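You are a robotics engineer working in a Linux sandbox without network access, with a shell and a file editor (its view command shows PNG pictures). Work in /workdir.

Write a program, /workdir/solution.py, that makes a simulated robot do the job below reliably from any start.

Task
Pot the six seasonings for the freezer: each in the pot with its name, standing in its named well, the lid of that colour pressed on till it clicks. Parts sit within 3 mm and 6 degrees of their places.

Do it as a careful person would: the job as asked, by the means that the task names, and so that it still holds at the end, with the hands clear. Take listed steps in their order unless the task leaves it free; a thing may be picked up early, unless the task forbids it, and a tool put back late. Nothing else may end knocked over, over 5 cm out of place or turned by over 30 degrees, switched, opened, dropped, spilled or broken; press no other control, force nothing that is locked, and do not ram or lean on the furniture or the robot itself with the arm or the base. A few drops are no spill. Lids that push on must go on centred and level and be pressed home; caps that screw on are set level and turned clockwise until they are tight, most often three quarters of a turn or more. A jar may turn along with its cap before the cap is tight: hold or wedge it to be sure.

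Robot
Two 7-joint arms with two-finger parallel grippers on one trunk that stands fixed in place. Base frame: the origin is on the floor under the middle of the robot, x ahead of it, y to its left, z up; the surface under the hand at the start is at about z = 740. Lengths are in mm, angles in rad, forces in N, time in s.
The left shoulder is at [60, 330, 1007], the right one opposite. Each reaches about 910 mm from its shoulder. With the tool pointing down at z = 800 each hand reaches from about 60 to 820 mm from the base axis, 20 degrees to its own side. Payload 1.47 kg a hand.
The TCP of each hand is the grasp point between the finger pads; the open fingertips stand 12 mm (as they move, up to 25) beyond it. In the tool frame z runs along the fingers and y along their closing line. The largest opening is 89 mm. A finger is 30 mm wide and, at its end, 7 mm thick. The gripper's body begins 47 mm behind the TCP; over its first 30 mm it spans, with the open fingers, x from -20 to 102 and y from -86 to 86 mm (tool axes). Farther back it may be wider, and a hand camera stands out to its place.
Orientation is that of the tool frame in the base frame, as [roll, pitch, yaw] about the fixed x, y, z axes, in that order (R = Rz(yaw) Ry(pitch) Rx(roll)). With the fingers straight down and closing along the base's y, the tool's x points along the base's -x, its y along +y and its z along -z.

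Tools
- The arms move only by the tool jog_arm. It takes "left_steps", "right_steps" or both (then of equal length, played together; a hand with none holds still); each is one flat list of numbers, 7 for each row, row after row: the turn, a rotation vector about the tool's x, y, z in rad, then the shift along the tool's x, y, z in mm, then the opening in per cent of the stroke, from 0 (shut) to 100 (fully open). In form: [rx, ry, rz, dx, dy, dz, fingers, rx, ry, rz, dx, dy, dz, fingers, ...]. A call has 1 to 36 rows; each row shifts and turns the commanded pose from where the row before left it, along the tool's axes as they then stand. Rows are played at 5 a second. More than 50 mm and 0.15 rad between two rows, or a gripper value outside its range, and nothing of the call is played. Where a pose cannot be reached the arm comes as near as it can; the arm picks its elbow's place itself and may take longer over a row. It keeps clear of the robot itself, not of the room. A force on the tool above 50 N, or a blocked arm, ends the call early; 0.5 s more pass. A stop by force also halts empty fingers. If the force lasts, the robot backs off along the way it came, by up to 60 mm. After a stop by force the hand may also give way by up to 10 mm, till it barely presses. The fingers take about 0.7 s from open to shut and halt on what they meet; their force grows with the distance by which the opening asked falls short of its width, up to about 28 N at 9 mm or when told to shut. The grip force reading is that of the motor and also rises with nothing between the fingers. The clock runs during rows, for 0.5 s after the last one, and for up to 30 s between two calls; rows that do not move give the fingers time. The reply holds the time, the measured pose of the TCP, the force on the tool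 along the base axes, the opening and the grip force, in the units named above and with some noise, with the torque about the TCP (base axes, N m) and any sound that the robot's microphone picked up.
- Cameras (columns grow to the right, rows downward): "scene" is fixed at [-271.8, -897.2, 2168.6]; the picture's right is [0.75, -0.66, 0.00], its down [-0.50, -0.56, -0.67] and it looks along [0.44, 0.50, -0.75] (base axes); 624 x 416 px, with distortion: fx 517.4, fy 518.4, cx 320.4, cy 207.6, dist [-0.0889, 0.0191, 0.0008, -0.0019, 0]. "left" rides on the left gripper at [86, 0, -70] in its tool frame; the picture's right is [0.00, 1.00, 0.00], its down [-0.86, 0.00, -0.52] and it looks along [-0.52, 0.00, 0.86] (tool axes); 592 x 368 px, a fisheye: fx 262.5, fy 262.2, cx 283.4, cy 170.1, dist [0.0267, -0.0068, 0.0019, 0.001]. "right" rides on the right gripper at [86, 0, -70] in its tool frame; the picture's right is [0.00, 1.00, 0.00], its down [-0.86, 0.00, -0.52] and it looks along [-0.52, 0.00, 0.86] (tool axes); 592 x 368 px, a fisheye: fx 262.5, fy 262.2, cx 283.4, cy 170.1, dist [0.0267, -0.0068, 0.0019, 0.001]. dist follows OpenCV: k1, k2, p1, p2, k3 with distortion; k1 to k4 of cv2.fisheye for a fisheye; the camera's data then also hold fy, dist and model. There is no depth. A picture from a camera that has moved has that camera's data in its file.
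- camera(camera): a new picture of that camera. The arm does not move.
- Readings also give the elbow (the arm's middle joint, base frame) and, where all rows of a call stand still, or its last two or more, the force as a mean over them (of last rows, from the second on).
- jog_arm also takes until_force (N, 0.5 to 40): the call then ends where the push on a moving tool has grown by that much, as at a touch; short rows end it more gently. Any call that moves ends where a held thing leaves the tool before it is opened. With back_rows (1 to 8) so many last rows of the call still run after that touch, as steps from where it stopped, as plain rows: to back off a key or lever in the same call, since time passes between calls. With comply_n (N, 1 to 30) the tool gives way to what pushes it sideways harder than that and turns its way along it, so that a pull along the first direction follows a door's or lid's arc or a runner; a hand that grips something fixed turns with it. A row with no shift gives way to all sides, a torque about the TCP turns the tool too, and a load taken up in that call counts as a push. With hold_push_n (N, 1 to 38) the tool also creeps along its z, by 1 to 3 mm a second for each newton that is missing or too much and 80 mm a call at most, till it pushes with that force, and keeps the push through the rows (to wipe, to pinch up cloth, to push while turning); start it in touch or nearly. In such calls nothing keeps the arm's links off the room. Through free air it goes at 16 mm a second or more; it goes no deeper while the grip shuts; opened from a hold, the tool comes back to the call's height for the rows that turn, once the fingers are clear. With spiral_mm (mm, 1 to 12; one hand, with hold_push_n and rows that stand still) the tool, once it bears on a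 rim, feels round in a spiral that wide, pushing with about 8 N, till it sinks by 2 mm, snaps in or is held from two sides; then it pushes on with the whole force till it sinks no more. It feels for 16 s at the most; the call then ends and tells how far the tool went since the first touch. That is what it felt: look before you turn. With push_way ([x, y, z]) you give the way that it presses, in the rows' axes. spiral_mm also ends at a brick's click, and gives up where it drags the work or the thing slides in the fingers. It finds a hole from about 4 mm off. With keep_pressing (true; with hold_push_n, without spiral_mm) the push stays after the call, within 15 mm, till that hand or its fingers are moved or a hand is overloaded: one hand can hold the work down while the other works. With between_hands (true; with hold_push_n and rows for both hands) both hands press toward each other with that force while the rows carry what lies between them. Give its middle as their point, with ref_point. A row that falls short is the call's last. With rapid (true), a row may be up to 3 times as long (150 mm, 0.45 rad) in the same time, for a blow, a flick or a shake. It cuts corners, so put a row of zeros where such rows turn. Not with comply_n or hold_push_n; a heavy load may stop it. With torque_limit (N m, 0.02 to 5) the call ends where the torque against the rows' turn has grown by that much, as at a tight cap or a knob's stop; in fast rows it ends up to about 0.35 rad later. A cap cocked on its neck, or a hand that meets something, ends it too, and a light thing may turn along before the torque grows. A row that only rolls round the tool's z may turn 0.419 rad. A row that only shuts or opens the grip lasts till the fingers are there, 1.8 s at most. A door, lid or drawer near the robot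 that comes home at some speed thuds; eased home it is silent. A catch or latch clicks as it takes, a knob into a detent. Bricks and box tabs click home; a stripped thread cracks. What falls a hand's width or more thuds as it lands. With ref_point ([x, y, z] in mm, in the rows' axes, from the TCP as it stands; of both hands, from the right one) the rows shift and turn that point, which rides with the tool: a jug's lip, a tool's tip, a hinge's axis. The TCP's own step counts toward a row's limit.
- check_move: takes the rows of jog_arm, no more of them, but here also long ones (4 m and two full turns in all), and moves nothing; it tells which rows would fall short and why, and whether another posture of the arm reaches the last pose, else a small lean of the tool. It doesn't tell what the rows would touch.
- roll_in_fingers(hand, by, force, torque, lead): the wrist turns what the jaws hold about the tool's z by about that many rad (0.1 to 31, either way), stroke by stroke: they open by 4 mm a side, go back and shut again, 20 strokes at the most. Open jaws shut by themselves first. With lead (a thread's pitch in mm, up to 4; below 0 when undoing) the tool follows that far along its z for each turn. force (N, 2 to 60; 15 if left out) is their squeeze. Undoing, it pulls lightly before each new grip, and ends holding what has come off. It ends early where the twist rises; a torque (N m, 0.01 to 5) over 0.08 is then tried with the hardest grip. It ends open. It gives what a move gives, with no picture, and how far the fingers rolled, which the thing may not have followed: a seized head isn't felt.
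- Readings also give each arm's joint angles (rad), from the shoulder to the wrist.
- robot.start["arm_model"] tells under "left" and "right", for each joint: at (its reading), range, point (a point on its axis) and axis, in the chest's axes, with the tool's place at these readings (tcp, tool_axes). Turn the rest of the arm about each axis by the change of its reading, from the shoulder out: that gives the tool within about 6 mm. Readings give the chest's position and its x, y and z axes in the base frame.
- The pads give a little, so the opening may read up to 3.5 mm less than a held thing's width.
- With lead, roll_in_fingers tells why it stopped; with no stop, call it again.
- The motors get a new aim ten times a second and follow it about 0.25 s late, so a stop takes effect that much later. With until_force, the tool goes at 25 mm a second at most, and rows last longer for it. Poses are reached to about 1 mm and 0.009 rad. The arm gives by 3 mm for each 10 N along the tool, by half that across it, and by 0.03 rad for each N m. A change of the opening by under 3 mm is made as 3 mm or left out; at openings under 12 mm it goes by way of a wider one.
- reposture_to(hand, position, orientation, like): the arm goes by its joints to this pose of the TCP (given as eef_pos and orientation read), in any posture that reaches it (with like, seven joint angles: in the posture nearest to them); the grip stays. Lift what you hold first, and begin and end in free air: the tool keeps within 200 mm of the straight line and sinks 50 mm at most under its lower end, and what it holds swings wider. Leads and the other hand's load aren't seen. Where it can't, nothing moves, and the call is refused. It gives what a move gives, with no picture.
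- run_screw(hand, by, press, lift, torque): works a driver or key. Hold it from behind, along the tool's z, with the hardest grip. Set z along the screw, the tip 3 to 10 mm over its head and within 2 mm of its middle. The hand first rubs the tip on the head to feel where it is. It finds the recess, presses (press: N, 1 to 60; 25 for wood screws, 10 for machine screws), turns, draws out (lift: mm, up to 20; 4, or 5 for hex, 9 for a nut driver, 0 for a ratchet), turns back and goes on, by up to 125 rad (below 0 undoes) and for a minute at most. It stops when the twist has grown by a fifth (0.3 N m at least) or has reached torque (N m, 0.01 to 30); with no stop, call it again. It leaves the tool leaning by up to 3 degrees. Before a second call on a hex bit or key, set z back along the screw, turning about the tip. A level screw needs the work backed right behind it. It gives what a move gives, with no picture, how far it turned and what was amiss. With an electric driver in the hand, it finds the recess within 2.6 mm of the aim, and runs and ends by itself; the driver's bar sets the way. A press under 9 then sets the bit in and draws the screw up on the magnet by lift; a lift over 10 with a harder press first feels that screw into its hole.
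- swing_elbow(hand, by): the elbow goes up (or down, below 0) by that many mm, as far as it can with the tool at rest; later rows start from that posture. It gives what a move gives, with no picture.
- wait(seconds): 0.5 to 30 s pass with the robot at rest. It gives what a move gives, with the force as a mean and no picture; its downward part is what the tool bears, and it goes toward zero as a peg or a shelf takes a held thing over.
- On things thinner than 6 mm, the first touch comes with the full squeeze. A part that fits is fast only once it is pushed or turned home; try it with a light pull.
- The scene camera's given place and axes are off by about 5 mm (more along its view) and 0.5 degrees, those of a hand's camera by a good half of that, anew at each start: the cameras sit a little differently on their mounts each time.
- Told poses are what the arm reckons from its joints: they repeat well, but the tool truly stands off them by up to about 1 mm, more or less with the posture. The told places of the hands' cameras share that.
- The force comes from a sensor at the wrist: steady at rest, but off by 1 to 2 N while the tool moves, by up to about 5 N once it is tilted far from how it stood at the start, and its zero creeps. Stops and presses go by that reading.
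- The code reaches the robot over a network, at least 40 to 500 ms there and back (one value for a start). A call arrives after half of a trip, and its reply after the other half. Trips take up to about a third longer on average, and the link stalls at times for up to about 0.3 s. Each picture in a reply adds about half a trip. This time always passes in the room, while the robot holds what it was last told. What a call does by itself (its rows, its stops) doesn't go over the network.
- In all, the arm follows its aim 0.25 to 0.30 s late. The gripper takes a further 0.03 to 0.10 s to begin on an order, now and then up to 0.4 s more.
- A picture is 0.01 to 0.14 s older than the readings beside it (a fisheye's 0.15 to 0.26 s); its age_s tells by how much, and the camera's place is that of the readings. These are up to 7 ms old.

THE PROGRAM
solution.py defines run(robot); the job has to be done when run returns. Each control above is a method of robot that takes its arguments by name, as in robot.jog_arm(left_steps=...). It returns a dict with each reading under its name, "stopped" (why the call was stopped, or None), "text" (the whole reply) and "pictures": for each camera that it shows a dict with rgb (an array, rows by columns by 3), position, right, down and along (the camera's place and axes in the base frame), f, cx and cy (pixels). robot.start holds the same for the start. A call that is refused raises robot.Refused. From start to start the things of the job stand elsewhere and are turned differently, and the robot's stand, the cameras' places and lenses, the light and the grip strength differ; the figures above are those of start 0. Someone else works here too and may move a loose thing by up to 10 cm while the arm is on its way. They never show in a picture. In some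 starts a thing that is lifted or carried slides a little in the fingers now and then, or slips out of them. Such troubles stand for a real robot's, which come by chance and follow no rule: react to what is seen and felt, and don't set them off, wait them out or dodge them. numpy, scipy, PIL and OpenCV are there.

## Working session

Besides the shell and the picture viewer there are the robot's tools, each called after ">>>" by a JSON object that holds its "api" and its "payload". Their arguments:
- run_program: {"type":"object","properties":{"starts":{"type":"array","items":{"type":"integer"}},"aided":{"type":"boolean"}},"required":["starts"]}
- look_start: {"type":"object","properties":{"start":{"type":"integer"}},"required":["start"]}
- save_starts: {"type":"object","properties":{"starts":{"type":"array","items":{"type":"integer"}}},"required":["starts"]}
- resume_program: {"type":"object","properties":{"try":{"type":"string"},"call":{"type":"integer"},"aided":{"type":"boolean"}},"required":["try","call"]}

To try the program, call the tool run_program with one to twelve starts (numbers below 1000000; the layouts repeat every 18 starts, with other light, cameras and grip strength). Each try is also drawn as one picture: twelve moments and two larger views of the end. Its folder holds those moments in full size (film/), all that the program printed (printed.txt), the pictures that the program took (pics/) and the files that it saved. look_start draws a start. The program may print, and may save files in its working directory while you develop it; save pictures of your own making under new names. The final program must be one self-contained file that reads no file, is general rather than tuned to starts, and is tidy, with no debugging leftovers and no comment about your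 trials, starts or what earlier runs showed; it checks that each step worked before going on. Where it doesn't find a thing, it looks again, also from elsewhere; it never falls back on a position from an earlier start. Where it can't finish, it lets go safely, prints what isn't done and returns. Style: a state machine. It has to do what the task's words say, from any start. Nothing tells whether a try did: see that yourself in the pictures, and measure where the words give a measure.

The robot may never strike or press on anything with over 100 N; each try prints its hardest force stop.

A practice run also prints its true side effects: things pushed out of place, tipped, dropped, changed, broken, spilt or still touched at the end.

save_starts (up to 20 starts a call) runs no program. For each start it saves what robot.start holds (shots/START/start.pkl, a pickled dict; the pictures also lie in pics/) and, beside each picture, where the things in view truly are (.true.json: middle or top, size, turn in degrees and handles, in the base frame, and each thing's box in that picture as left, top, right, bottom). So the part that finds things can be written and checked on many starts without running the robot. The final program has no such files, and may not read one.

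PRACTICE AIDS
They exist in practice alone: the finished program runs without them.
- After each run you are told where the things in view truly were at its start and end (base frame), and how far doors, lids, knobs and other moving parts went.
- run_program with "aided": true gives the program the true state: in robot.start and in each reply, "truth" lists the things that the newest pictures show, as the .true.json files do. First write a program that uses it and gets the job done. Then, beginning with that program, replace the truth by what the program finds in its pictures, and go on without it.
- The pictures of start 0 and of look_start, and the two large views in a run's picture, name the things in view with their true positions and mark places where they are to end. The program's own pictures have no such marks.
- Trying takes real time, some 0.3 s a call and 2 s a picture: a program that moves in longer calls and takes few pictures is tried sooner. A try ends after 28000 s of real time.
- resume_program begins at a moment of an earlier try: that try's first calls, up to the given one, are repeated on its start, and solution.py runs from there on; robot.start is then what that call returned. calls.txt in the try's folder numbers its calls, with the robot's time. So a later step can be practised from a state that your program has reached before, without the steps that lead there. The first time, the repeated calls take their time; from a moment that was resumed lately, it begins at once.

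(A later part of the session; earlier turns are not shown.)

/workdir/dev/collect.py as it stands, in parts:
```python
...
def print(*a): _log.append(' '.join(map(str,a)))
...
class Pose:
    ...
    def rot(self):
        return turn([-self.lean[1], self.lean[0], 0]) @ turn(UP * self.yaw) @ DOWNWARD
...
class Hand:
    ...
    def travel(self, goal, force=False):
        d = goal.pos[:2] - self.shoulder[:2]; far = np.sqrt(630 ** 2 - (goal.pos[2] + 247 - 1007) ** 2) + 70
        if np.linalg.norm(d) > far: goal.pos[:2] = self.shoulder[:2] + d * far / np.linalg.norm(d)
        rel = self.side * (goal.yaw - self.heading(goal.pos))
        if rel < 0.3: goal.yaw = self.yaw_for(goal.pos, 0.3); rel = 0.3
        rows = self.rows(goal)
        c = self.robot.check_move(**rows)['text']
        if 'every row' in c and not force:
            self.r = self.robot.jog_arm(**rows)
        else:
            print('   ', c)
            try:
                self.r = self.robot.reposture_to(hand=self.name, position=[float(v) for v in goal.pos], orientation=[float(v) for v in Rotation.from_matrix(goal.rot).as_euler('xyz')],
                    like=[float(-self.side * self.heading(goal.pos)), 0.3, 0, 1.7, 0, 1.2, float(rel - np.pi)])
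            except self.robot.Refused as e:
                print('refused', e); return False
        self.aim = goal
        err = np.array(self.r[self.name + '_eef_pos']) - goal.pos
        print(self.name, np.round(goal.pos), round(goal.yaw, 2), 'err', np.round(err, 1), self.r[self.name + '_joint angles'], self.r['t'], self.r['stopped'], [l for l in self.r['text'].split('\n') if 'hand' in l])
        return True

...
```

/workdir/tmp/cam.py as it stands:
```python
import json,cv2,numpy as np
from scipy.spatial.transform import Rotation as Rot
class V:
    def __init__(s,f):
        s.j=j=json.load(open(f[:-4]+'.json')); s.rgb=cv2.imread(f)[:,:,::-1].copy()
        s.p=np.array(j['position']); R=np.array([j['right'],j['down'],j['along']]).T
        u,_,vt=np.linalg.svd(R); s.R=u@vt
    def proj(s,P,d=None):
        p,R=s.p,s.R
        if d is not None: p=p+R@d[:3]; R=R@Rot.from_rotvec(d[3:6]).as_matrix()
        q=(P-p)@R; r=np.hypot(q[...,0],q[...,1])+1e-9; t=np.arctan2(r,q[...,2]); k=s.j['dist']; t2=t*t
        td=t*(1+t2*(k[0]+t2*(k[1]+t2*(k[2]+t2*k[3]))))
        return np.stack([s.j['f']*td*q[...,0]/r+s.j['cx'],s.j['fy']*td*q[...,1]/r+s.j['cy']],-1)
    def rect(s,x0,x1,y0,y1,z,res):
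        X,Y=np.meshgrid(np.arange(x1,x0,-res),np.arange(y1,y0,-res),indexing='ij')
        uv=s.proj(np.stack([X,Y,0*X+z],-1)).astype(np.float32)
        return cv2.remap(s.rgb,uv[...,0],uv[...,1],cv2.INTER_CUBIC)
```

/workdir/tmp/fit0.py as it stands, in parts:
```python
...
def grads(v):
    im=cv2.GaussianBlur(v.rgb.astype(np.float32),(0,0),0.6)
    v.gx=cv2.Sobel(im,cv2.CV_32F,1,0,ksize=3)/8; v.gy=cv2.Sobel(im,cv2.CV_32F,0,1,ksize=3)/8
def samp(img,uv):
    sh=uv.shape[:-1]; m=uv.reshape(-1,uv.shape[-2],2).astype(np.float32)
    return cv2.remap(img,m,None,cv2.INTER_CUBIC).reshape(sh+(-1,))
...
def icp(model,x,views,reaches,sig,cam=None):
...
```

View /workdir/tmp/m0.png

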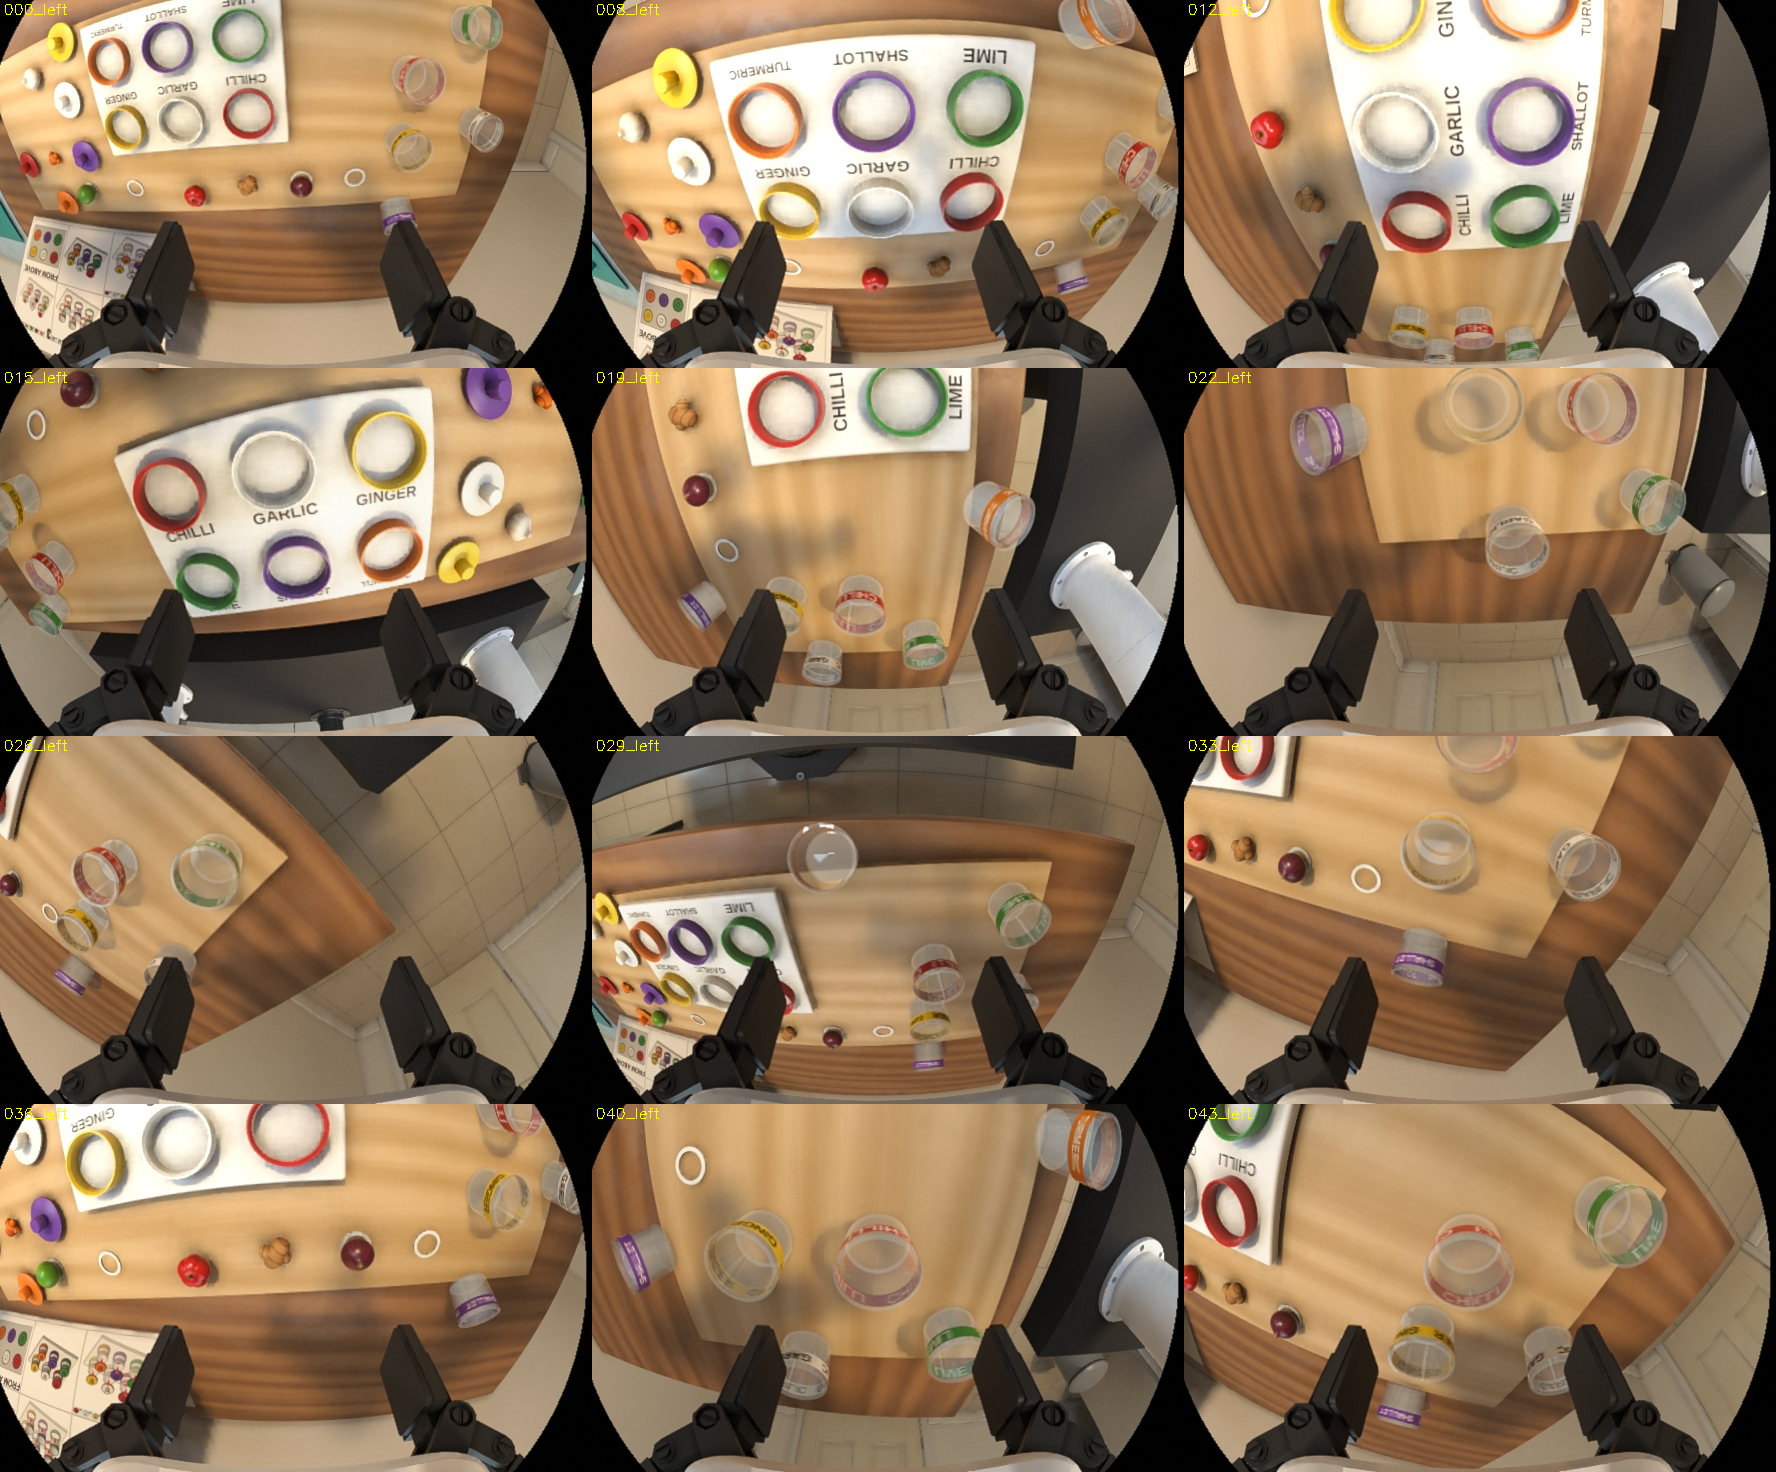

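```bash
cd /workdir; cat > tmp/crop.py <<'E'
import sys,cv2,numpy as np
# usage: crop.py out cols scale  file:x0,y0,w,h ...
out,cols,k=sys.argv[1],int(sys.argv[2]),float(sys.argv[3])
ims=[]
for a in sys.argv[4:]:
    f,b=a.split(':'); x,y,w,h=map(int,b.split(','))
    im=cv2.imread(f)[y:y+h,x:x+w]; im=cv2.resize(im,(int(w*k),int(h*k)),interpolation=cv2.INTER_CUBIC)
    cv2.putText(im,f.split('/')[-1][:-4],(3,14),0,0.5,(0,255,255),1); ims.append(im)
while len(ims)%cols: ims.append(np.zeros_like(ims[0]))
cv2.imwrite(out,np.vstack([np.hstack(ims[i:i+cols]) for i in range(0,len(ims),cols)]))
E
D=runs/003_start0/pics; python tmp/crop.py tmp/a.png 3 2.5 $D/006_left.png:170,70,230,230 $D/008_left.png:170,70,230,230 $D/012_left.png:170,70,230,230 $D/027_left.png:170,70,230,230 $D/052_right.png:170,70,230,230 $D/060_right.png:170,70,230,230
```

```text
(no output)
```

View /workdir/tmp/a.png

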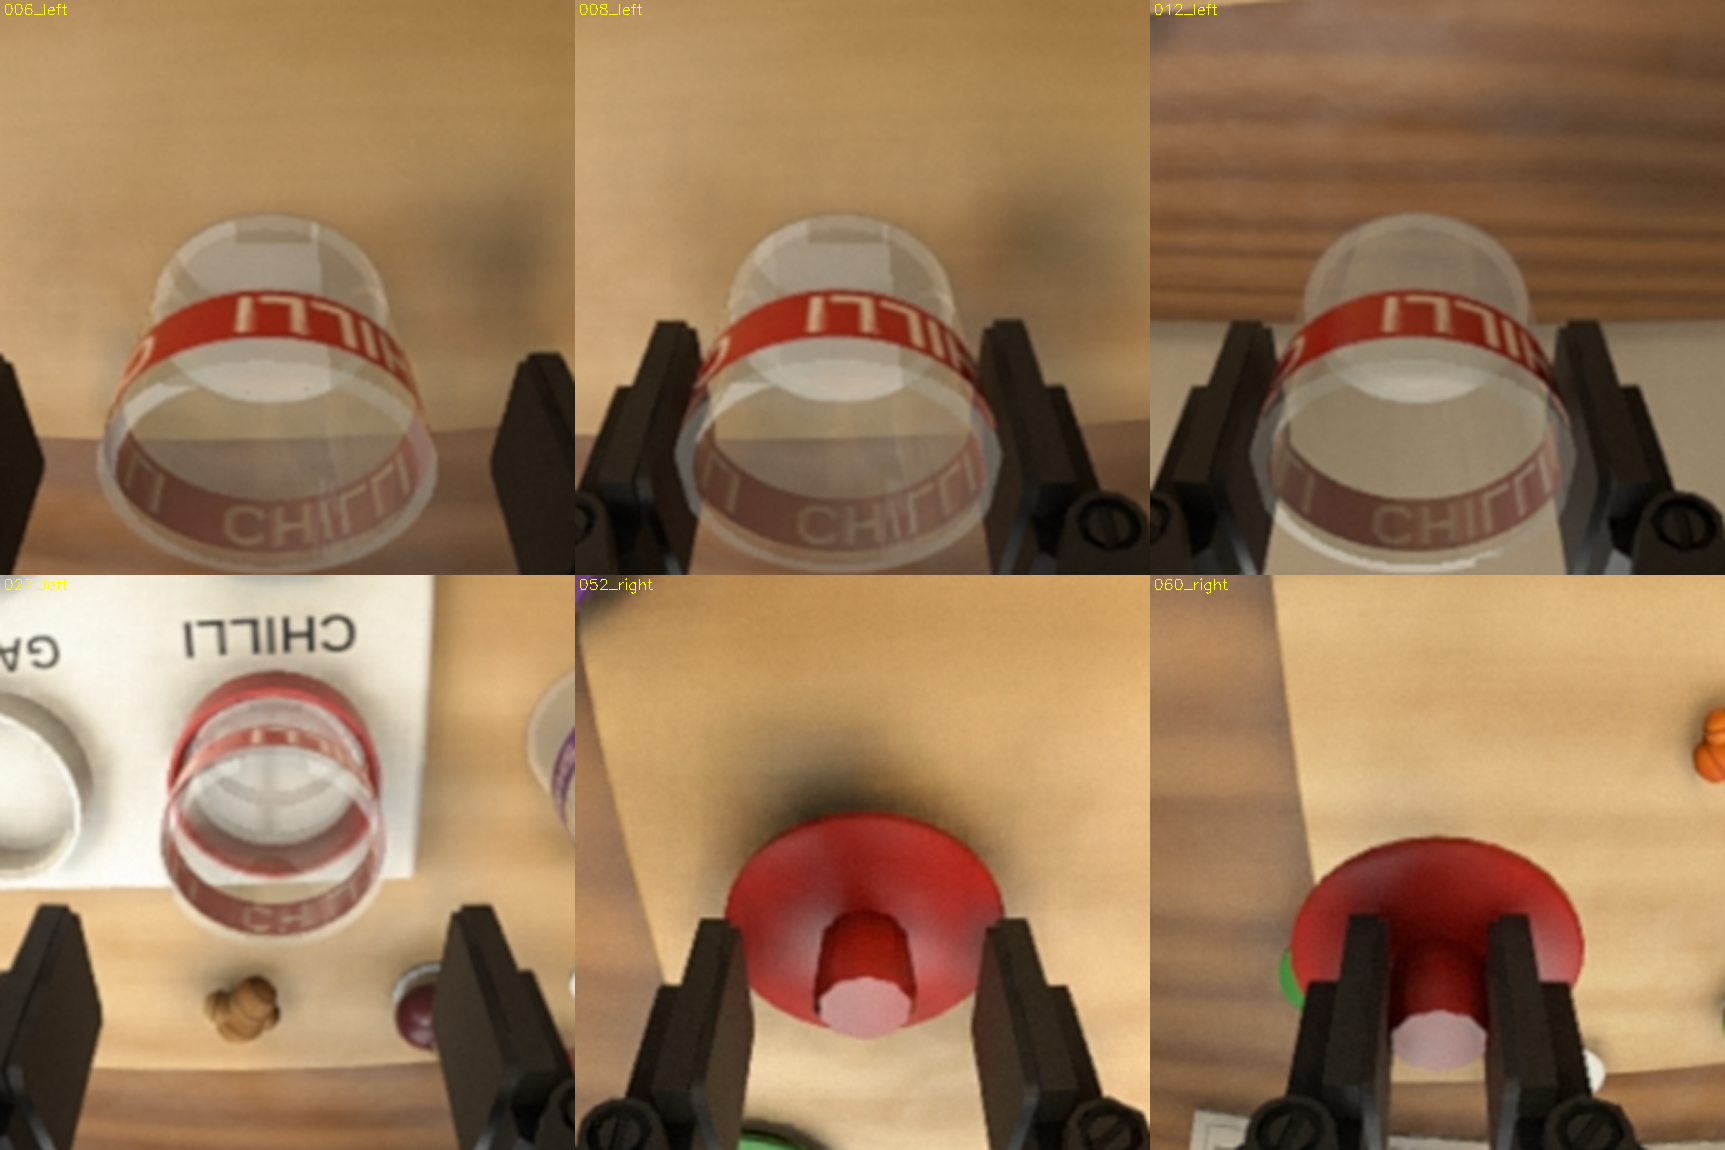

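```bash
cd /workdir; cat > tmp/geo.py <<'E'
import sys; sys.path.insert(0,'/workdir/tmp')
from fit0 import *
np.set_printoptions(precision=3,suppress=True,linewidth=200)
import glob,os
# calibrate both cameras of start 0 from the data set
D='runs/007_start0/'
tags=json.load(open(D+'tags.json'))
fs=[f for f in sorted(glob.glob(D+'pics/*.png')) if '/000_' not in f]
print(len(fs),len(tags['tags']))
cal={}
for h in('left','right'):
    vs=[V(f) for f,t in zip(fs,tags['tags']) if t=='rack' and h in f]
    for v in vs: grads(v)
    x=np.array([492,44.2,0.035,784,768,94,88,30.5,27.5,30.5,26.5,0,0,0,0,0,0.]); sig=np.array([50,50,1,1e-3,10,1e-3,1e-3,5,5,5,5,5,5,5,.02,.02,.02])
    x=icp(rack,x,vs,[7,6,5,4,3,2,2,1.5],sig,lambda x,v:x[11:17]); print(h,x); cal[h]=x[11:]
np.save('tmp/cal0.npy',np.array([cal['left'],cal['right']]))
print([(os.path.basename(f),t) for f,t in zip(fs,tags['tags'])])
E
python tmp/geo.py
```

```text
42 42
n 881 med 0.2415000736029967
left [491.254  43.927   0.042 784.    767.847  94.     88.     30.03   29.551  30.204  27.156   2.073   1.319  -1.475   0.      0.011  -0.005]
n 847 med 0.23230315473549326
right [490.537  42.818   0.046 784.    768.143  94.     88.     30.094  29.913  30.309  26.99   -2.192  -4.166   0.563  -0.007   0.006  -0.014]
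[('005_left.png', 'rack'), ('009_left.png', 'rack'), ('012_left.png', 'rack'), ('016_left.png', 'survey'), ('019_left.png', 'survey'), ('022_left.png', 'survey'), ('026_left.png', 'survey'), ('029_left.png', 'survey'), ('033_left.png', 'survey'), ('036_left.png', 'chilli pot'), ('040_left.png', 'chilli pot'), ('043_left.png', 'ginger pot'), ('047_left.png', 'ginger pot'), ('050_left.png', 'garlic pot'), ('054_left.png', 'garlic pot'), ('057_left.png', 'ginger piece'), ('061_left.png', 'lime pot'), ('064_left.png', 'lime pot'), ('068_left.png', 'shallot pot'), ('071_left.png', 'shallot pot'), ('074_left.png', 'bonnet chilli'), ('078_left.png', 'shallot'), ('081_left.png', 'turmeric pot'), ('085_left.png', 'turmeric pot'), ('091_right.png', 'rack'), ('094_right.png', 'rack'), ('098_right.png', 'rack'), ('101_right.png', 'survey'), ('105_right.png', 'survey'), ('108_right.png', 'survey'), ('111_right.png', 'survey'), ('115_right.png', 'survey'), ('118_right.png', 'survey'), ('122_right.png', 'garlic head'), ('126_right.png', 'turmeric piece'), ('129_right.png', 'lime'), ('133_right.png', 'red lid'), ('137_right.png', 'red lid'), ('140_right.png', 'yellow lid'), ('143_right.png', 'yellow lid'), ('147_right.png', 'green lid'), ('150_right.png', 'green lid')]
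```

```bash
cd /workdir; cat > tmp/geo2.py <<'E'
import sys; sys.path.insert(0,'/workdir/tmp')
from fit0 import *
import glob,os
np.set_printoptions(precision=3,suppress=True,linewidth=200)
cal=dict(zip(('left','right'),np.load('tmp/cal0.npy')))
D='runs/007_start0/'
tags=json.load(open(D+'tags.json'))
fs=[f for f in sorted(glob.glob(D+'pics/*.png')) if '/000_' not in f]
def prep(f):
    v=V(f); v.d=cal['left' if 'left' in f else 'right']; v.f=f
    im=cv2.GaussianBlur(v.rgb.astype(np.float32),(0,0),0.4)
    g=(cv2.Scharr(im,cv2.CV_32F,1,0)+1j*cv2.Scharr(im,cv2.CV_32F,0,1))/32
    Z=(g*g).sum(2); Z/=np.sqrt(np.abs(Z))+1e-3
    v.Z=np.dstack([Z.real,Z.imag]).astype(np.float32); return v
def rh(v,c,rs,hs,part):
    R,H=np.meshgrid(rs,hs); P=c+E*R[...,None,None]+H[...,None,None]*[0,0,1]
    uv=v.proj(P,v.d); z=uv[...,0]+1j*uv[...,1]; t=np.roll(z,1,-1)-np.roll(z,-1,-1); t=t*t/np.abs(t)**2
    s=samp(v.Z,uv); e=-(s[...,0]*t.real+s[...,1]*t.imag)
    d=(v.p-c)[:2]; d/=np.linalg.norm(d); k=E[:,:2]@d
    m={'near':k>0.3,'far':k<-0.3,'all':k>-2}[part]
    return (e*m).sum(-1)/m.sum()
def show(S,rs,hs,k=10):
    im=cv2.applyColorMap((np.clip(S/S.max(),0,1)*255).astype(np.uint8),cv2.COLORMAP_INFERNO)[::-1]
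    im=cv2.resize(im,None,fx=k*(rs[1]-rs[0]),fy=k*(hs[1]-hs[0]),interpolation=cv2.INTER_LINEAR)
    for r in range(int(rs[0])+2,int(rs[-1]),5): x=int((r-rs[0]+.125)*k); cv2.line(im,(x,0),(x,8),(0,255,0)); cv2.putText(im,str(r),(x-8,20),0,.4,(0,255,0))
    for h in range(0,int(hs[-1]),5): y=int((hs[-1]-h+.125)*k); cv2.line(im,(0,y),(8,y),(0,255,0)); cv2.putText(im,str(h),(10,y+4),0,.4,(0,255,0))
    return im
rs=np.arange(8,35,.25); hs=np.arange(-5,58,.25)
out=[]
P3='runs/003_start0/pics/'
pot=[prep(P3+n+'.png') for n in('003_left','006_left')]+[prep(f) for f,t in zip(fs,tags['tags']) if t=='chilli pot']
out.append(show(sum(rh(v,np.array([651,393,752.]),rs,hs,'all') for v in pot),rs,hs))
S=0
for n in('lime pot','turmeric pot','shallot pot'):
    S=S+sum(rh(prep(f),np.array(tags['truth'][n]['centre'])-[0,0,25],rs,hs,'all') for f,t in zip(fs,tags['tags']) if t==n)
out.append(show(S,rs,hs))
lid=[prep(P3+n+'.png') for n in('049_right','052_right')]+[prep(f) for f,t in zip(fs,tags['tags']) if t=='red lid']
for p in('near','far'): out.append(show(sum(rh(v,np.array([528,-335,752.]),rs,hs,p) for v in lid),rs,hs))
vs=[prep(f) for f,t in zip(fs,tags['tags']) if t=='rack' and 'left' in f]
c,s=np.cos(.042),np.sin(.042)
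for p in('near','far'):
  S=0
  for i,j in((1,1),(1,-1),(-1,1),(-1,0),(-1,-1)):
    o=np.array([491.25+c*i*47-s*j*88,43.93+s*i*47+c*j*88,752]); S=S+sum(rh(v,o,rs,hs,p) for v in vs)
  out.append(show(S,rs,hs))
cv2.imwrite('tmp/a.png',np.hstack(out))
E
python tmp/geo2.py
```

```text
(no output)
```

View /workdir/tmp/a.png

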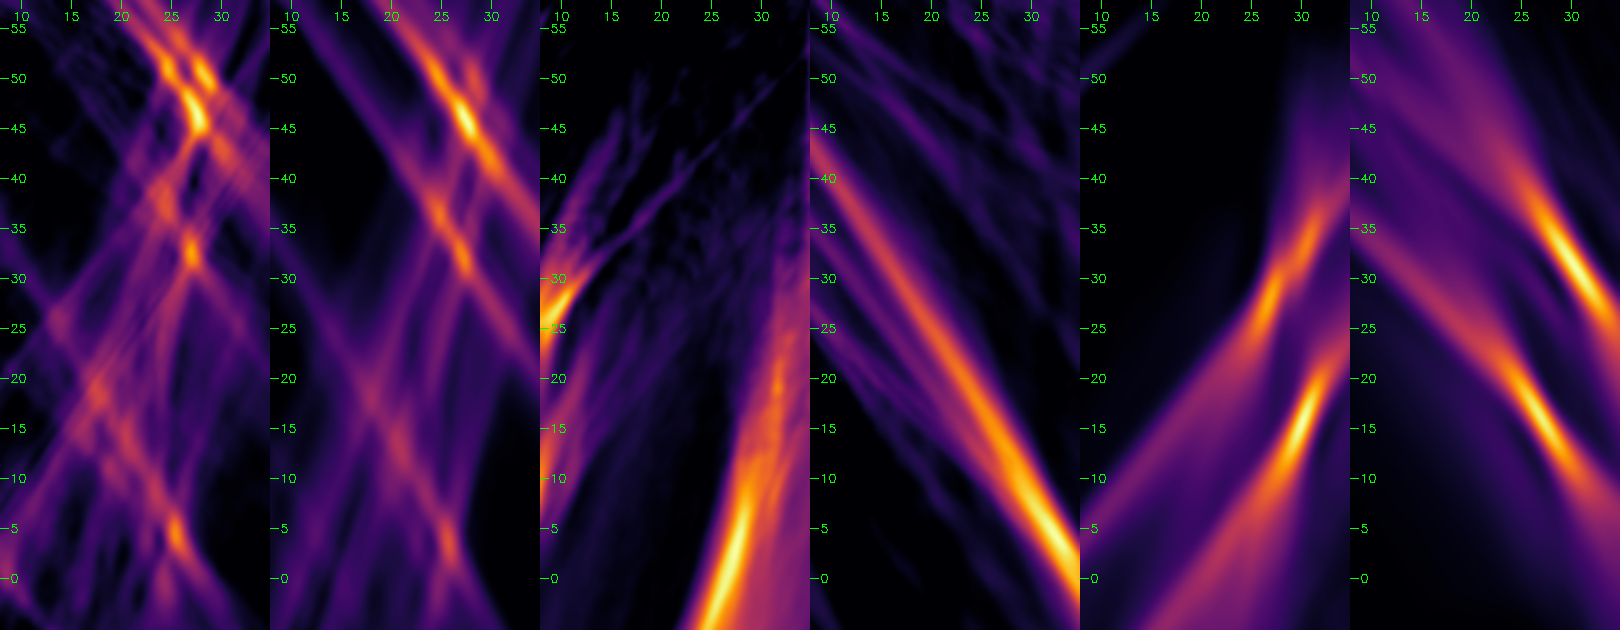

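```bash
cd /workdir; python - <<'E'
import sys; sys.path.insert(0,'tmp')
from cam import *
cal=dict(zip(('left','right'),np.load('tmp/cal0.npy')))
P3='runs/003_start0/pics/'
out=[]
C=np.array([[0,1,0],[-0.856,0,-0.517],[-0.517,0,0.856]]).T
for n,w,tip in(('003_left',88.7,12),('012_left',53.6,21.8),('041_left',32.4,24.4),('060_right',19.6,25)):
    v=V(P3+n+'.png'); d=cal[n[4:]]
    v.p=np.array([86,0,-70.]); v.R=C
    k=1.5; im=cv2.resize(v.rgb[:,:,::-1],None,fx=k,fy=k,interpolation=cv2.INTER_CUBIC); im=(255*(im/255)**.6).astype(np.uint8)
    for s in(-1,1):
      for x0,x1,y0,y1,z0,z1,col in((-15,15,w/2,w/2+7,tip-18,tip,(0,255,0)),(-15,15,w/2,w/2+13,tip-50,tip-18,(0,255,255)),(-15,15,w/2+5,w/2+35,tip-65,tip-45,(255,255,0))):
        P=np.array([[x,s*y,z] for x in(x0,x1) for y in(y0,y1) for z in(z0,z1)])
        uv=(v.proj(P,d)+.5)*k-.5
        cv2.polylines(im,[cv2.convexHull(uv.round().astype(np.int32))],True,col,1)
    out.append(im[200:])
cv2.imwrite('tmp/a.png',np.vstack([np.hstack(out[:2]),np.hstack(out[2:])]))
E
```

```text
(no output)
```

View /workdir/tmp/a.png

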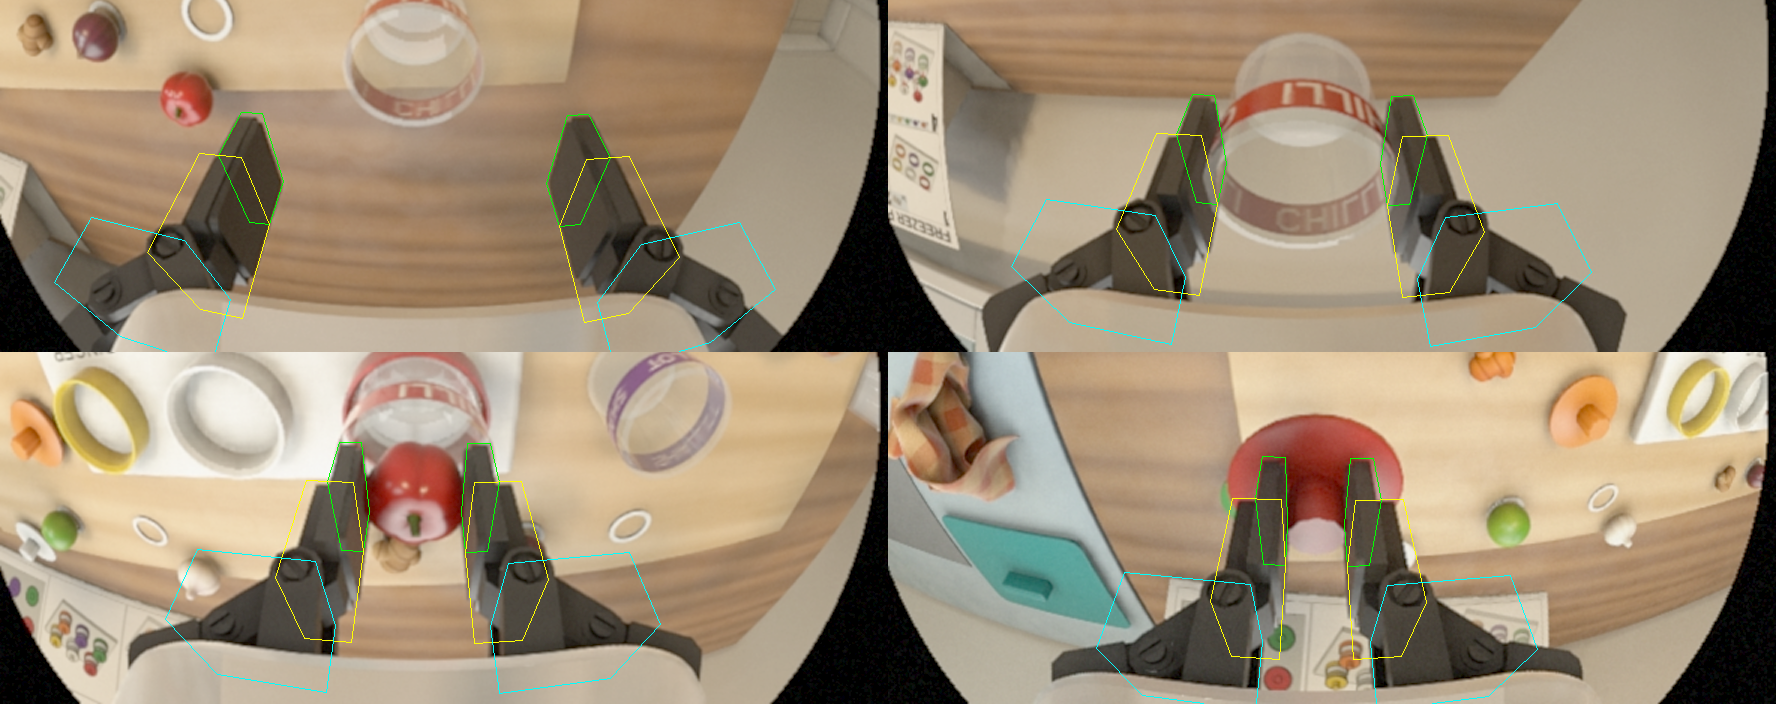

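```bash
cd /workdir; cat > dev/v1.py <<'E'
import itertools
import cv2
import numpy as np
from scipy.optimize import least_squares, linear_sum_assignment
from scipy.spatial.transform import Rotation

UP = np.array([0.0, 0.0, 1.0])
TABLE, BOARD, PLATE, RING_TOP = 740.0, 752.0, 768.0, 784.0
WELL_GRID = np.array([(x, y, 0.0) for x in (47, -47) for y in (88, 0, -88)])
WELL_RINGS = [(30.0, 16.0), (30.0, 0.0), (27.0, 0.0)]
POT_RINGS = [(28.2, 25.0), (27.7, 21.0), (27.0, 7.5), (25.3, -22.0)]
LID_RINGS = [(29.0, 0.0), (10.0, 21.0)]
CAMERA_PLACE = np.array([86.0, 0.0, -70.0])
CAMERA_AXES = Rotation.from_euler('yz', [0, 0]).as_matrix()
CAMERA_AXES = np.array([[0, -0.8559, -0.5171], [1, 0, 0], [0, -0.5171, 0.8559]])


def turn(vector):
    return Rotation.from_rotvec(vector).as_matrix()


def unit(vector):
    return vector / np.linalg.norm(vector, axis=-1, keepdims=True)


def circle(count):
    angles = np.arange(count) * 2 * np.pi / count
    return np.stack([np.cos(angles), np.sin(angles), 0 * angles], axis=1)


def finger_reach(width):
    """How far the fingertips stand beyond the TCP at an opening."""
    return float(np.interp(width, [18, 35, 56, 72, 89], [25, 24.3, 21.6, 17.8, 12]))


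def gripper_boxes(width):
    """The fingers and their links as boxes (low corner, high corner) in the tool frame."""
    tip, half = finger_reach(width), width / 2
    boxes = []
    for thick, back, front in ((7, 18, 0), (15, 50, 18), (42, 80, 46)):
        boxes.append(((-15, half, tip - back), (15, half + thick, tip - front)))
        boxes.append(((-15, -half - thick, tip - back), (15, -half, tip - front)))
    return np.array(boxes, float)


class View:
    """A hand camera's picture with its pose, its lens and a map of oriented edges."""

    def __init__(self, picture, mount, width):
        self.rgb = picture['rgb'].astype(np.float32)
        self.lens = picture
        self.told_pos = np.array(picture['position'], float)
        self.told_rot = Rotation.from_matrix(np.array([picture[k] for k in ('right', 'down', 'along')]).T).as_matrix()
        self.remount(mount)
        self.free = self.unhidden(width)
        smooth = cv2.GaussianBlur(self.rgb, (0, 0), 0.6)
        slope = (cv2.Scharr(smooth, cv2.CV_32F, 1, 0) + 1j * cv2.Scharr(smooth, cv2.CV_32F, 0, 1)) / 32
        tensor = (slope ** 2).sum(axis=2)
        strength = np.sqrt(np.abs(tensor)) + 1e-3
        tensor *= self.free / strength / (cv2.GaussianBlur(strength, (0, 0), 2.0) + 5.0)
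        self.edge_maps = {0: np.dstack([tensor.real, tensor.imag, self.free]).astype(np.float32)}

    def remount(self, mount):
        self.pos = self.told_pos + self.told_rot @ mount[:3]
        self.rot = self.told_rot @ turn(mount[3:])

    def unhidden(self, width):
        """1 where the picture shows the room, 0 on the gripper and outside the lens."""
        rows, cols = np.indices(self.rgb.shape[:2])
        down, right = (rows - self.lens['cy']) / self.lens['fy'], (cols - self.lens['cx']) / self.lens['f']
        free = ((down < 0.56) & (np.hypot(down, right) < 1.08)).astype(np.uint8)
        tool = self.told_rot @ CAMERA_AXES.T
        for low, high in gripper_boxes(width):
            corners = np.array(list(itertools.product(*zip(low - 1, high + 1))))
            spots = self.project(self.told_pos + (corners - CAMERA_PLACE) @ tool.T)
            cv2.fillConvexPoly(free, cv2.convexHull(np.stack([spots.real, spots.imag], 1).round().astype(np.int32)), 0)
        return cv2.erode(free, np.ones((3, 3), np.uint8), borderValue=0).astype(np.float32)

    def project(self, points):
        """Pixels, as column + 1j * row, of points in the base frame."""
        kind = points.dtype
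        x, y, z = self.rot.T.astype(kind) @ (points.reshape(-1, 3) - self.pos.astype(kind)).T
        radius = np.sqrt(x * x + y * y) + 1e-6
        angle = np.arctan2(radius, z)
        square = angle * angle
        k1, k2, k3, k4 = self.lens['dist'][:4]
        scale = angle * (1 + square * (k1 + square * (k2 + square * (k3 + square * k4)))) / radius
        spots = (self.lens['f'] * scale * x + self.lens['cx']) + 1j * (self.lens['fy'] * scale * y + self.lens['cy'])
        return spots.reshape(points.shape[:-1])

    def edges(self, blur):
        if blur not in self.edge_maps:
            self.edge_maps[blur] = cv2.GaussianBlur(self.edge_maps[0], (0, 0), blur)
        return self.edge_maps[blur]

    def shows(self, points, within=430):
        """Which points are in the picture, near enough and not behind the gripper."""
        points = np.atleast_2d(points)
        return (sample(self.free, self.project(points)[None])[0] > 0.5) & (np.linalg.norm(points - self.pos, axis=1) < within)


def sample(image, spots, how=cv2.INTER_LINEAR):
    flat = np.ascontiguousarray(spots.reshape(len(spots), -1), np.complex64)
    if flat.shape[1] > 30000:
        return np.concatenate([sample(image, part, how) for part in np.array_split(flat, 2, axis=1)], axis=1)
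    values = cv2.remap(image, flat.view(np.float32).reshape(*flat.shape, 2), None, how)
    return values.reshape(spots.shape + image.shape[2:])


def across(axes):
    """Two unit vectors square to each axis."""
    first = unit(np.cross(axes, [0.6, 0.48, 0.64]) + 1e-9)
    return first, np.cross(axes, first)


def ring_points(rings, centres, axes, count):
    """Points of rings (radius, height) round poses: poses x rings x count x 3."""
    first, second = across(axes)
    frame = np.stack([first, second, axes], axis=1)
    local = np.concatenate([circle(count) * radius + UP * height for radius, height in rings])
    points = local.astype(np.float32) @ frame.astype(np.float32) + centres[:, None].astype(np.float32)
    return points.reshape(len(centres), len(rings), count, 3)


def edge_support(view, spots, blur):
    """Summed edge strength along closed curves (last axis), and how much of them is in sight."""
    way = np.roll(spots, 1, axis=-1) - np.roll(spots, -1, axis=-1)
    way = way * way
    found = sample(view.edges(blur), spots)
    along = -(found[..., 0] * way.real + found[..., 1] * way.imag) / (np.abs(way) + 1e-9)
    return along.mean(axis=-1), found[..., 2].mean(axis=-1)


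def outline_score(rings, centres, axes, views, blur, count=24, within=430):
    """How well the pictures show a shape's rings, for each of many poses."""
    axes = np.broadcast_to(axes, centres.shape)
    total, seen = np.zeros(len(centres)), np.zeros(len(centres))
    for start in range(0, len(centres), 2000):
        part = np.arange(start, min(start + 2000, len(centres)))
        points = ring_points(rings, centres[part], axes[part], count)
        for view in views:
            near = view.shows(centres[part], within) if within else np.ones(len(part), bool)
            if near.any():
                strength, sight = edge_support(view, view.project(points[near]), blur)
                total[part[near]] += strength.mean(axis=1)
                seen[part[near]] += sight.mean(axis=1)
    return total / (seen + 0.5)


def grid(centre, half_x, half_y, step):
    xs, ys = np.arange(-half_x, half_x + 1, step), np.arange(-half_y, half_y + 1, step)
    return centre + np.stack([*np.meshgrid(xs, ys, indexing='ij'), np.zeros((len(xs), len(ys)))], axis=-1)


def well_places(rack):
    x, y, yaw = rack
    return np.array([x, y, PLATE]) + WELL_GRID @ turn(UP * yaw).T


def search_rack(views, centre, half_x, half_y):
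    """The rack's (x, y, yaw), up to a half turn, that shows six rings best, and its score."""
    step = 3
    spots = grid(np.array([*centre[:2], PLATE]), half_x, half_y, step)
    rings = outline_score(WELL_RINGS, spots.reshape(-1, 3), UP, views, 1.5, 16, 600).reshape(spots.shape[:2])
    rings = np.sqrt(np.maximum(rings, 0)).astype(np.float32)
    best = (-1.0, None)
    for yaw in np.radians(np.arange(-90, 90, 1.5)):
        total = sum(cv2.warpAffine(rings, np.array([[1, 0, -y / step], [0, 1, -x / step]]), rings.shape[::-1])
                    for x, y, _ in WELL_GRID @ turn(UP * yaw).T) / len(WELL_GRID)
        peak = np.unravel_index(total.argmax(), total.shape)
        if total[peak] > best[0]:
            best = (float(total[peak]), np.array([*spots[peak][:2], yaw]))
    return best[1], best[0] ** 2


def well_edges(rack, view):
    """Points on the wells' outlines, and which of them stand out from where the camera is."""
    out = circle(40)
    points, clear = [], []
    for well in well_places(rack):
        for radius, height, side in ((30.0, 16.0, -1), (30.1, 0.0, 1), (27.0, 0.0, -1), (27.0, 12.0, 1)):
            ring = well + out * radius + UP * height
            sight = view.pos - ring
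            points.append(ring)
            clear.append(side * (sight * out).sum(axis=1) / sight[:, 2] > 0.12)
    return np.array(points), np.array(clear)


def fit_rack(rack, mount, views, mount_spread):
    """Fit the rack's pose and the camera's seat on its mount to the wells' edges."""
    guess = np.concatenate([rack, mount])
    start, spread = guess.copy(), np.concatenate([[30, 30, 0.3], mount_spread])

    def outlines(values):
        for view in views:
            view.remount(values[3:])
        return [view.project(well_edges(values[:3], view)[0]) for view in views]

    for reach in (7, 5, 3.5, 2.5, 1.5, 1.5):
        steps, matches = np.arange(-reach, reach + 0.1, 0.2), []
        for view, spots in zip(views, outlines(guess)):
            way = np.roll(spots, 1, axis=-1) - np.roll(spots, -1, axis=-1)
            normal = 1j * way / np.abs(way)
            found = sample(view.edges(0), spots[..., None] + normal[..., None] * steps, cv2.INTER_CUBIC)
            strength = found[..., 0] * (normal ** 2).real[..., None] + found[..., 1] * (normal ** 2).imag[..., None]
            peak = strength.argmax(axis=-1)
            good = (well_edges(guess[:3], view)[1] & (strength.max(axis=-1) > 0.7) & (found[..., 2].min(axis=-1) > 0.9)
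                    & (peak > 0) & (peak < len(steps) - 1))
            matches.append((good, (spots + normal * steps[peak])[good], normal[good]))

        def misfit(values):
            gaps = [((spots[good] - target) * normal.conj()).real for spots, (good, target, normal) in zip(outlines(values), matches)]
            return np.concatenate(gaps + [(values - start) / spread])

        result = least_squares(misfit, guess, loss='soft_l1', f_scale=0.3, x_scale=spread, max_nfev=12)
        guess = result.x
    outlines(guess)
    return guess[:3], guess[3:], len(result.fun), np.median(np.abs(result.fun))
E
cat > tmp/data.py <<'E'
import sys,glob,json,os,pickle,time
sys.path.insert(0,'/workdir/dev')
import numpy as np,cv2
np.set_printoptions(precision=2,suppress=True,linewidth=200)
def pic(f):
    j=json.load(open(f[:-4]+'.json')); j['rgb']=cv2.imread(f)[:,:,::-1].copy(); j['file']=f; return j
def load(s):
    D=[d for d in glob.glob(f'/workdir/runs/00[789]_start{s}')][0]+'/'
    t=json.load(open(D+'tags.json'))
    fs=[f for f in sorted(glob.glob(D+'pics/*.png')) if '/000_' not in f]
    L=[(tag,'left' if 'left' in os.path.basename(f) else 'right',f) for tag,f in zip(t['tags'],fs)]
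    L+=[('start',h,D+f'pics/000_{h}.png') for h in('left','right')]
    return L,t['truth']
E
cat > tmp/t_rack.py <<'E'
from data import *
from v1 import *
out={}
for s in range(18):
    L,T=load(s); t0=time.time()
    vs=[View(pic(f),np.zeros(6),88.7) for t,h,f in L if t=='start']
    rack,sc=search_rack(vs,np.array([480,0]),260,320); t1=time.time()
    tr=T['cold rack']; print(s,'true',tr['centre'][:2],tr['yaw']+90,'found',rack[:2],round(np.degrees(rack[2]),1),round(sc,2),round(t1-t0,1))
    for h in('left','right'):
        vs=[View(pic(f),np.zeros(6),88.7) for t,hh,f in L if hh==h and t in('rack','survey')]
        vs=[v for v in vs if v.shows(well_places(rack),330).sum()>=3]
        t1=time.time(); r,m,n,e=fit_rack(rack,np.zeros(6),vs,[2,2,2,.004,.004,.004])
        print('    ',h,len(vs),r[:2],round(np.degrees(r[2]),2),m[:3],m[3:]*1000,n,round(e,2),round(time.time()-t1,1)); out[s,h]=(r,m)
pickle.dump(out,open('cal.pkl','wb'))
E
cd tmp; python t_rack.py
```

```text
0 true [486.0, 43.0] 2.0 found [490.  43.] 1.5 0.6 0.8
     left 4 [491.17  43.85] 1.97 [ 2.59  0.6  -1.51] [-3.    7.89  2.07] 1161 0.3 1.6
     right 4 [490.6   42.78] 1.96 [-1.15 -4.37  0.83] [-8.42  0.75 -2.57] 1127 0.31 1.3
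1 true [492.0, -78.0] 2.0 found [493. -83.] 1.5 0.6 0.8
     left 4 [497.54 -77.6 ] 2.41 [-1.66  2.69  3.01] [-1.21 12.19 -6.28] 1091 0.32 1.6
     right 4 [496.2  -78.53] 2.36 [1.27 0.81 0.06] [-6.12  4.68 -2.43] 1148 0.31 1.5
2 true [468.0, -47.0] 187.0 found [463. -53.] 7.5 0.56 0.9
     left 4 [463.25 -47.36] 7.42 [ 1.69 -1.54 -1.67] [ 0.74  7.11 -3.2 ] 1165 0.3 1.3
     right 4 [463.05 -49.34] 7.32 [ 1.9  -0.27 -7.74] [-1.96  3.83  0.02] 1181 0.3 1.6
3 true [403.0, 29.0] 4.0 found [409.  28.] 4.5 0.59 0.9
     left 4 [408.54  29.67] 3.69 [-1.25 -1.67  4.77] [ 1.61 -0.17 -0.79] 1171 0.3 1.5
     right 4 [408.    30.79] 3.82 [0.35 0.48 1.49] [0.66 1.66 2.72] 1105 0.3 1.5
4 true [438.0, -72.0] 1.0 found [448. -74.] 1.5 0.59 0.7
     left 4 [443.88 -72.15] 0.58 [ 3.18 -3.56  5.55] [ 1.31 -4.75  5.12] 1178 0.3 1.4
     right 4 [443.49 -71.1 ] 0.94 [ 0.61 -2.1  -2.24] [-2.82  0.46 -2.19] 1170 0.3 1.3
5 true [494.0, 128.0] 1.0 found [493. 127.] 1.5 0.55 0.9
     left 4 [494.46 124.59] 0.87 [ 1.47 -5.19 -2.37] [-10.53   1.78  10.99] 683 0.42 1.2
     right 4 [497.57 128.37] 1.3 [-0.57  2.2   5.14] [-3.28  1.32  1.04] 1163 0.3 1.5
6 true [473.0, 50.0] 0.0 found [478.  46.] 0.0 0.62 0.8
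     left 4 [477.12  50.63] 0.01 [ 4.81 -0.43  5.28] [ 3.05 -2.26  1.52] 1139 0.3 1.7
     right 4 [477.5   49.41] 0.15 [ 1.17  1.33 -4.04] [-1.18  0.43 -3.03] 1175 0.31 1.4
7 true [513.0, -4.0] 2.0 found [511. -14.] 3.0 0.59 0.7
     left 4 [513.65  -9.88] 2.52 [-1.35 -0.61  4.15] [-2.85  7.72 -3.65] 650 0.34 1.6
     right 4 [512.29  -6.41] 2.48 [-0.89 -0.84 -7.6 ] [ 0.82  0.9  -1.07] 723 0.42 2.1
8 true [530.0, 7.0] 0.0 found [535.  10.] 0.0 0.53 0.8
     left 4 [534.62   6.11] 0.75 [ 0.37 -2.79  2.46] [ 3.51  2.32 -0.  ] 1135 0.3 1.6
     right 4 [535.35   7.24] 1.0 [-1.11  0.66  3.29] [-2.41 -6.67 -5.71] 1165 0.31 1.7
9 true [399.0, 91.0] -2.0 found [400.  94.] -1.5 0.59 0.9
     left 4 [403.76  90.39] -1.76 [-2.65  4.17 -2.05] [ 0.33  2.9  -4.82] 1089 0.29 1.6
     right 4 [403.25  90.26] -1.58 [-1.69  0.67  2.62] [-0.54 -0.66 -5.56] 1132 0.3 1.4
10 true [540.0, 91.0] -1.0 found [541.  88.] -1.5 0.58 0.7
     left 4 [544.71  91.57] -1.02 [0.35 0.69 3.84] [ 3.07 -2.54 -0.62] 1130 0.31 1.7
     right 4 [543.37  90.8 ] -0.33 [ 0.41 -0.5  -8.42] [-4.61  5.07 -6.52] 1154 0.3 1.4
11 true [486.0, 78.0] 2.0 found [493.  76.] 1.5 0.58 0.9
     left 4 [489.84  79.72] 1.24 [ 2.36  0.02 -1.83] [2.33 0.44 3.1 ] 1133 0.47 1.7
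     right 4 [490.26  77.93] 1.59 [ 1.3   0.2  -2.99] [  1.19   1.26 -10.19] 1109 0.31 1.6
12 true [526.0, 45.0] -3.0 found [529.  46.] -3.0 0.59 0.9
     left 4 [531.54  44.6 ] -2.74 [ 0.5   1.48 -6.52] [ 2.08 -5.28 -3.57] 1159 0.3 1.0
     right 4 [530.68  45.42] -2.33 [-0.21  1.7   1.25] [-3.71  1.5  -3.34] 1135 0.31 1.0
13 true [479.0, 21.0] 0.0 found [484.  22.] 1.5 0.56 0.7
     left 4 [484.71  20.3 ] 0.67 [-3.2   0.51 -0.53] [-2.72 -1.48  0.8 ] 1144 0.31 1.5
     right 4 [485.48  21.43] -0.44 [ 1.64  0.4  -0.69] [ -1.85 -10.13  16.26] 1147 0.31 1.7
14 true [482.0, 33.0] 1.0 found [484.  31.] 1.5 0.57 0.8
     left 4 [485.92  33.91] 0.62 [ 0.36  1.47 -0.74] [-0.85 -0.26  2.2 ] 1141 0.3 1.6
     right 4 [487.06  32.59] 0.98 [3.29 0.61 2.25] [-1.78  3.89  0.2 ] 1165 0.3 1.3
15 true [432.0, 80.0] 0.0 found [430.  79.] 0.0 0.6 0.6
     left 4 [434.8   80.13] 0.35 [-0.47  1.72  3.39] [-8.28  2.6  -4.47] 775 0.37 1.5
     right 4 [432.49  80.16] 0.41 [-0.01 -2.46 -6.18] [-3.51 -0.46  0.15] 752 0.32 1.4
16 true [431.0, -93.0] 0.0 found [433. -98.] 0.0 0.61 0.7
     left 4 [436.07 -92.24] 0.26 [2.47 2.4  8.79] [-3.22  1.84 -1.04] 1126 0.3 1.4
     right 4 [435.35 -92.71] 0.17 [ 3.8  -1.27 -1.56] [-3.08 -2.13  6.25] 1190 0.3 1.8
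17 true [474.0, 87.0] -1.0 found [475.  85.] -1.5 0.59 0.9
     left 4 [479.16  86.76] -0.67 [-0.82  0.75  0.02] [-0.45  1.23 -0.91] 1147 0.3 1.7
     right 4 [478.42  85.97] -0.41 [-0.26  1.37  1.99] [-6.09  2.61 -4.95] 1160 0.31 1.6
```

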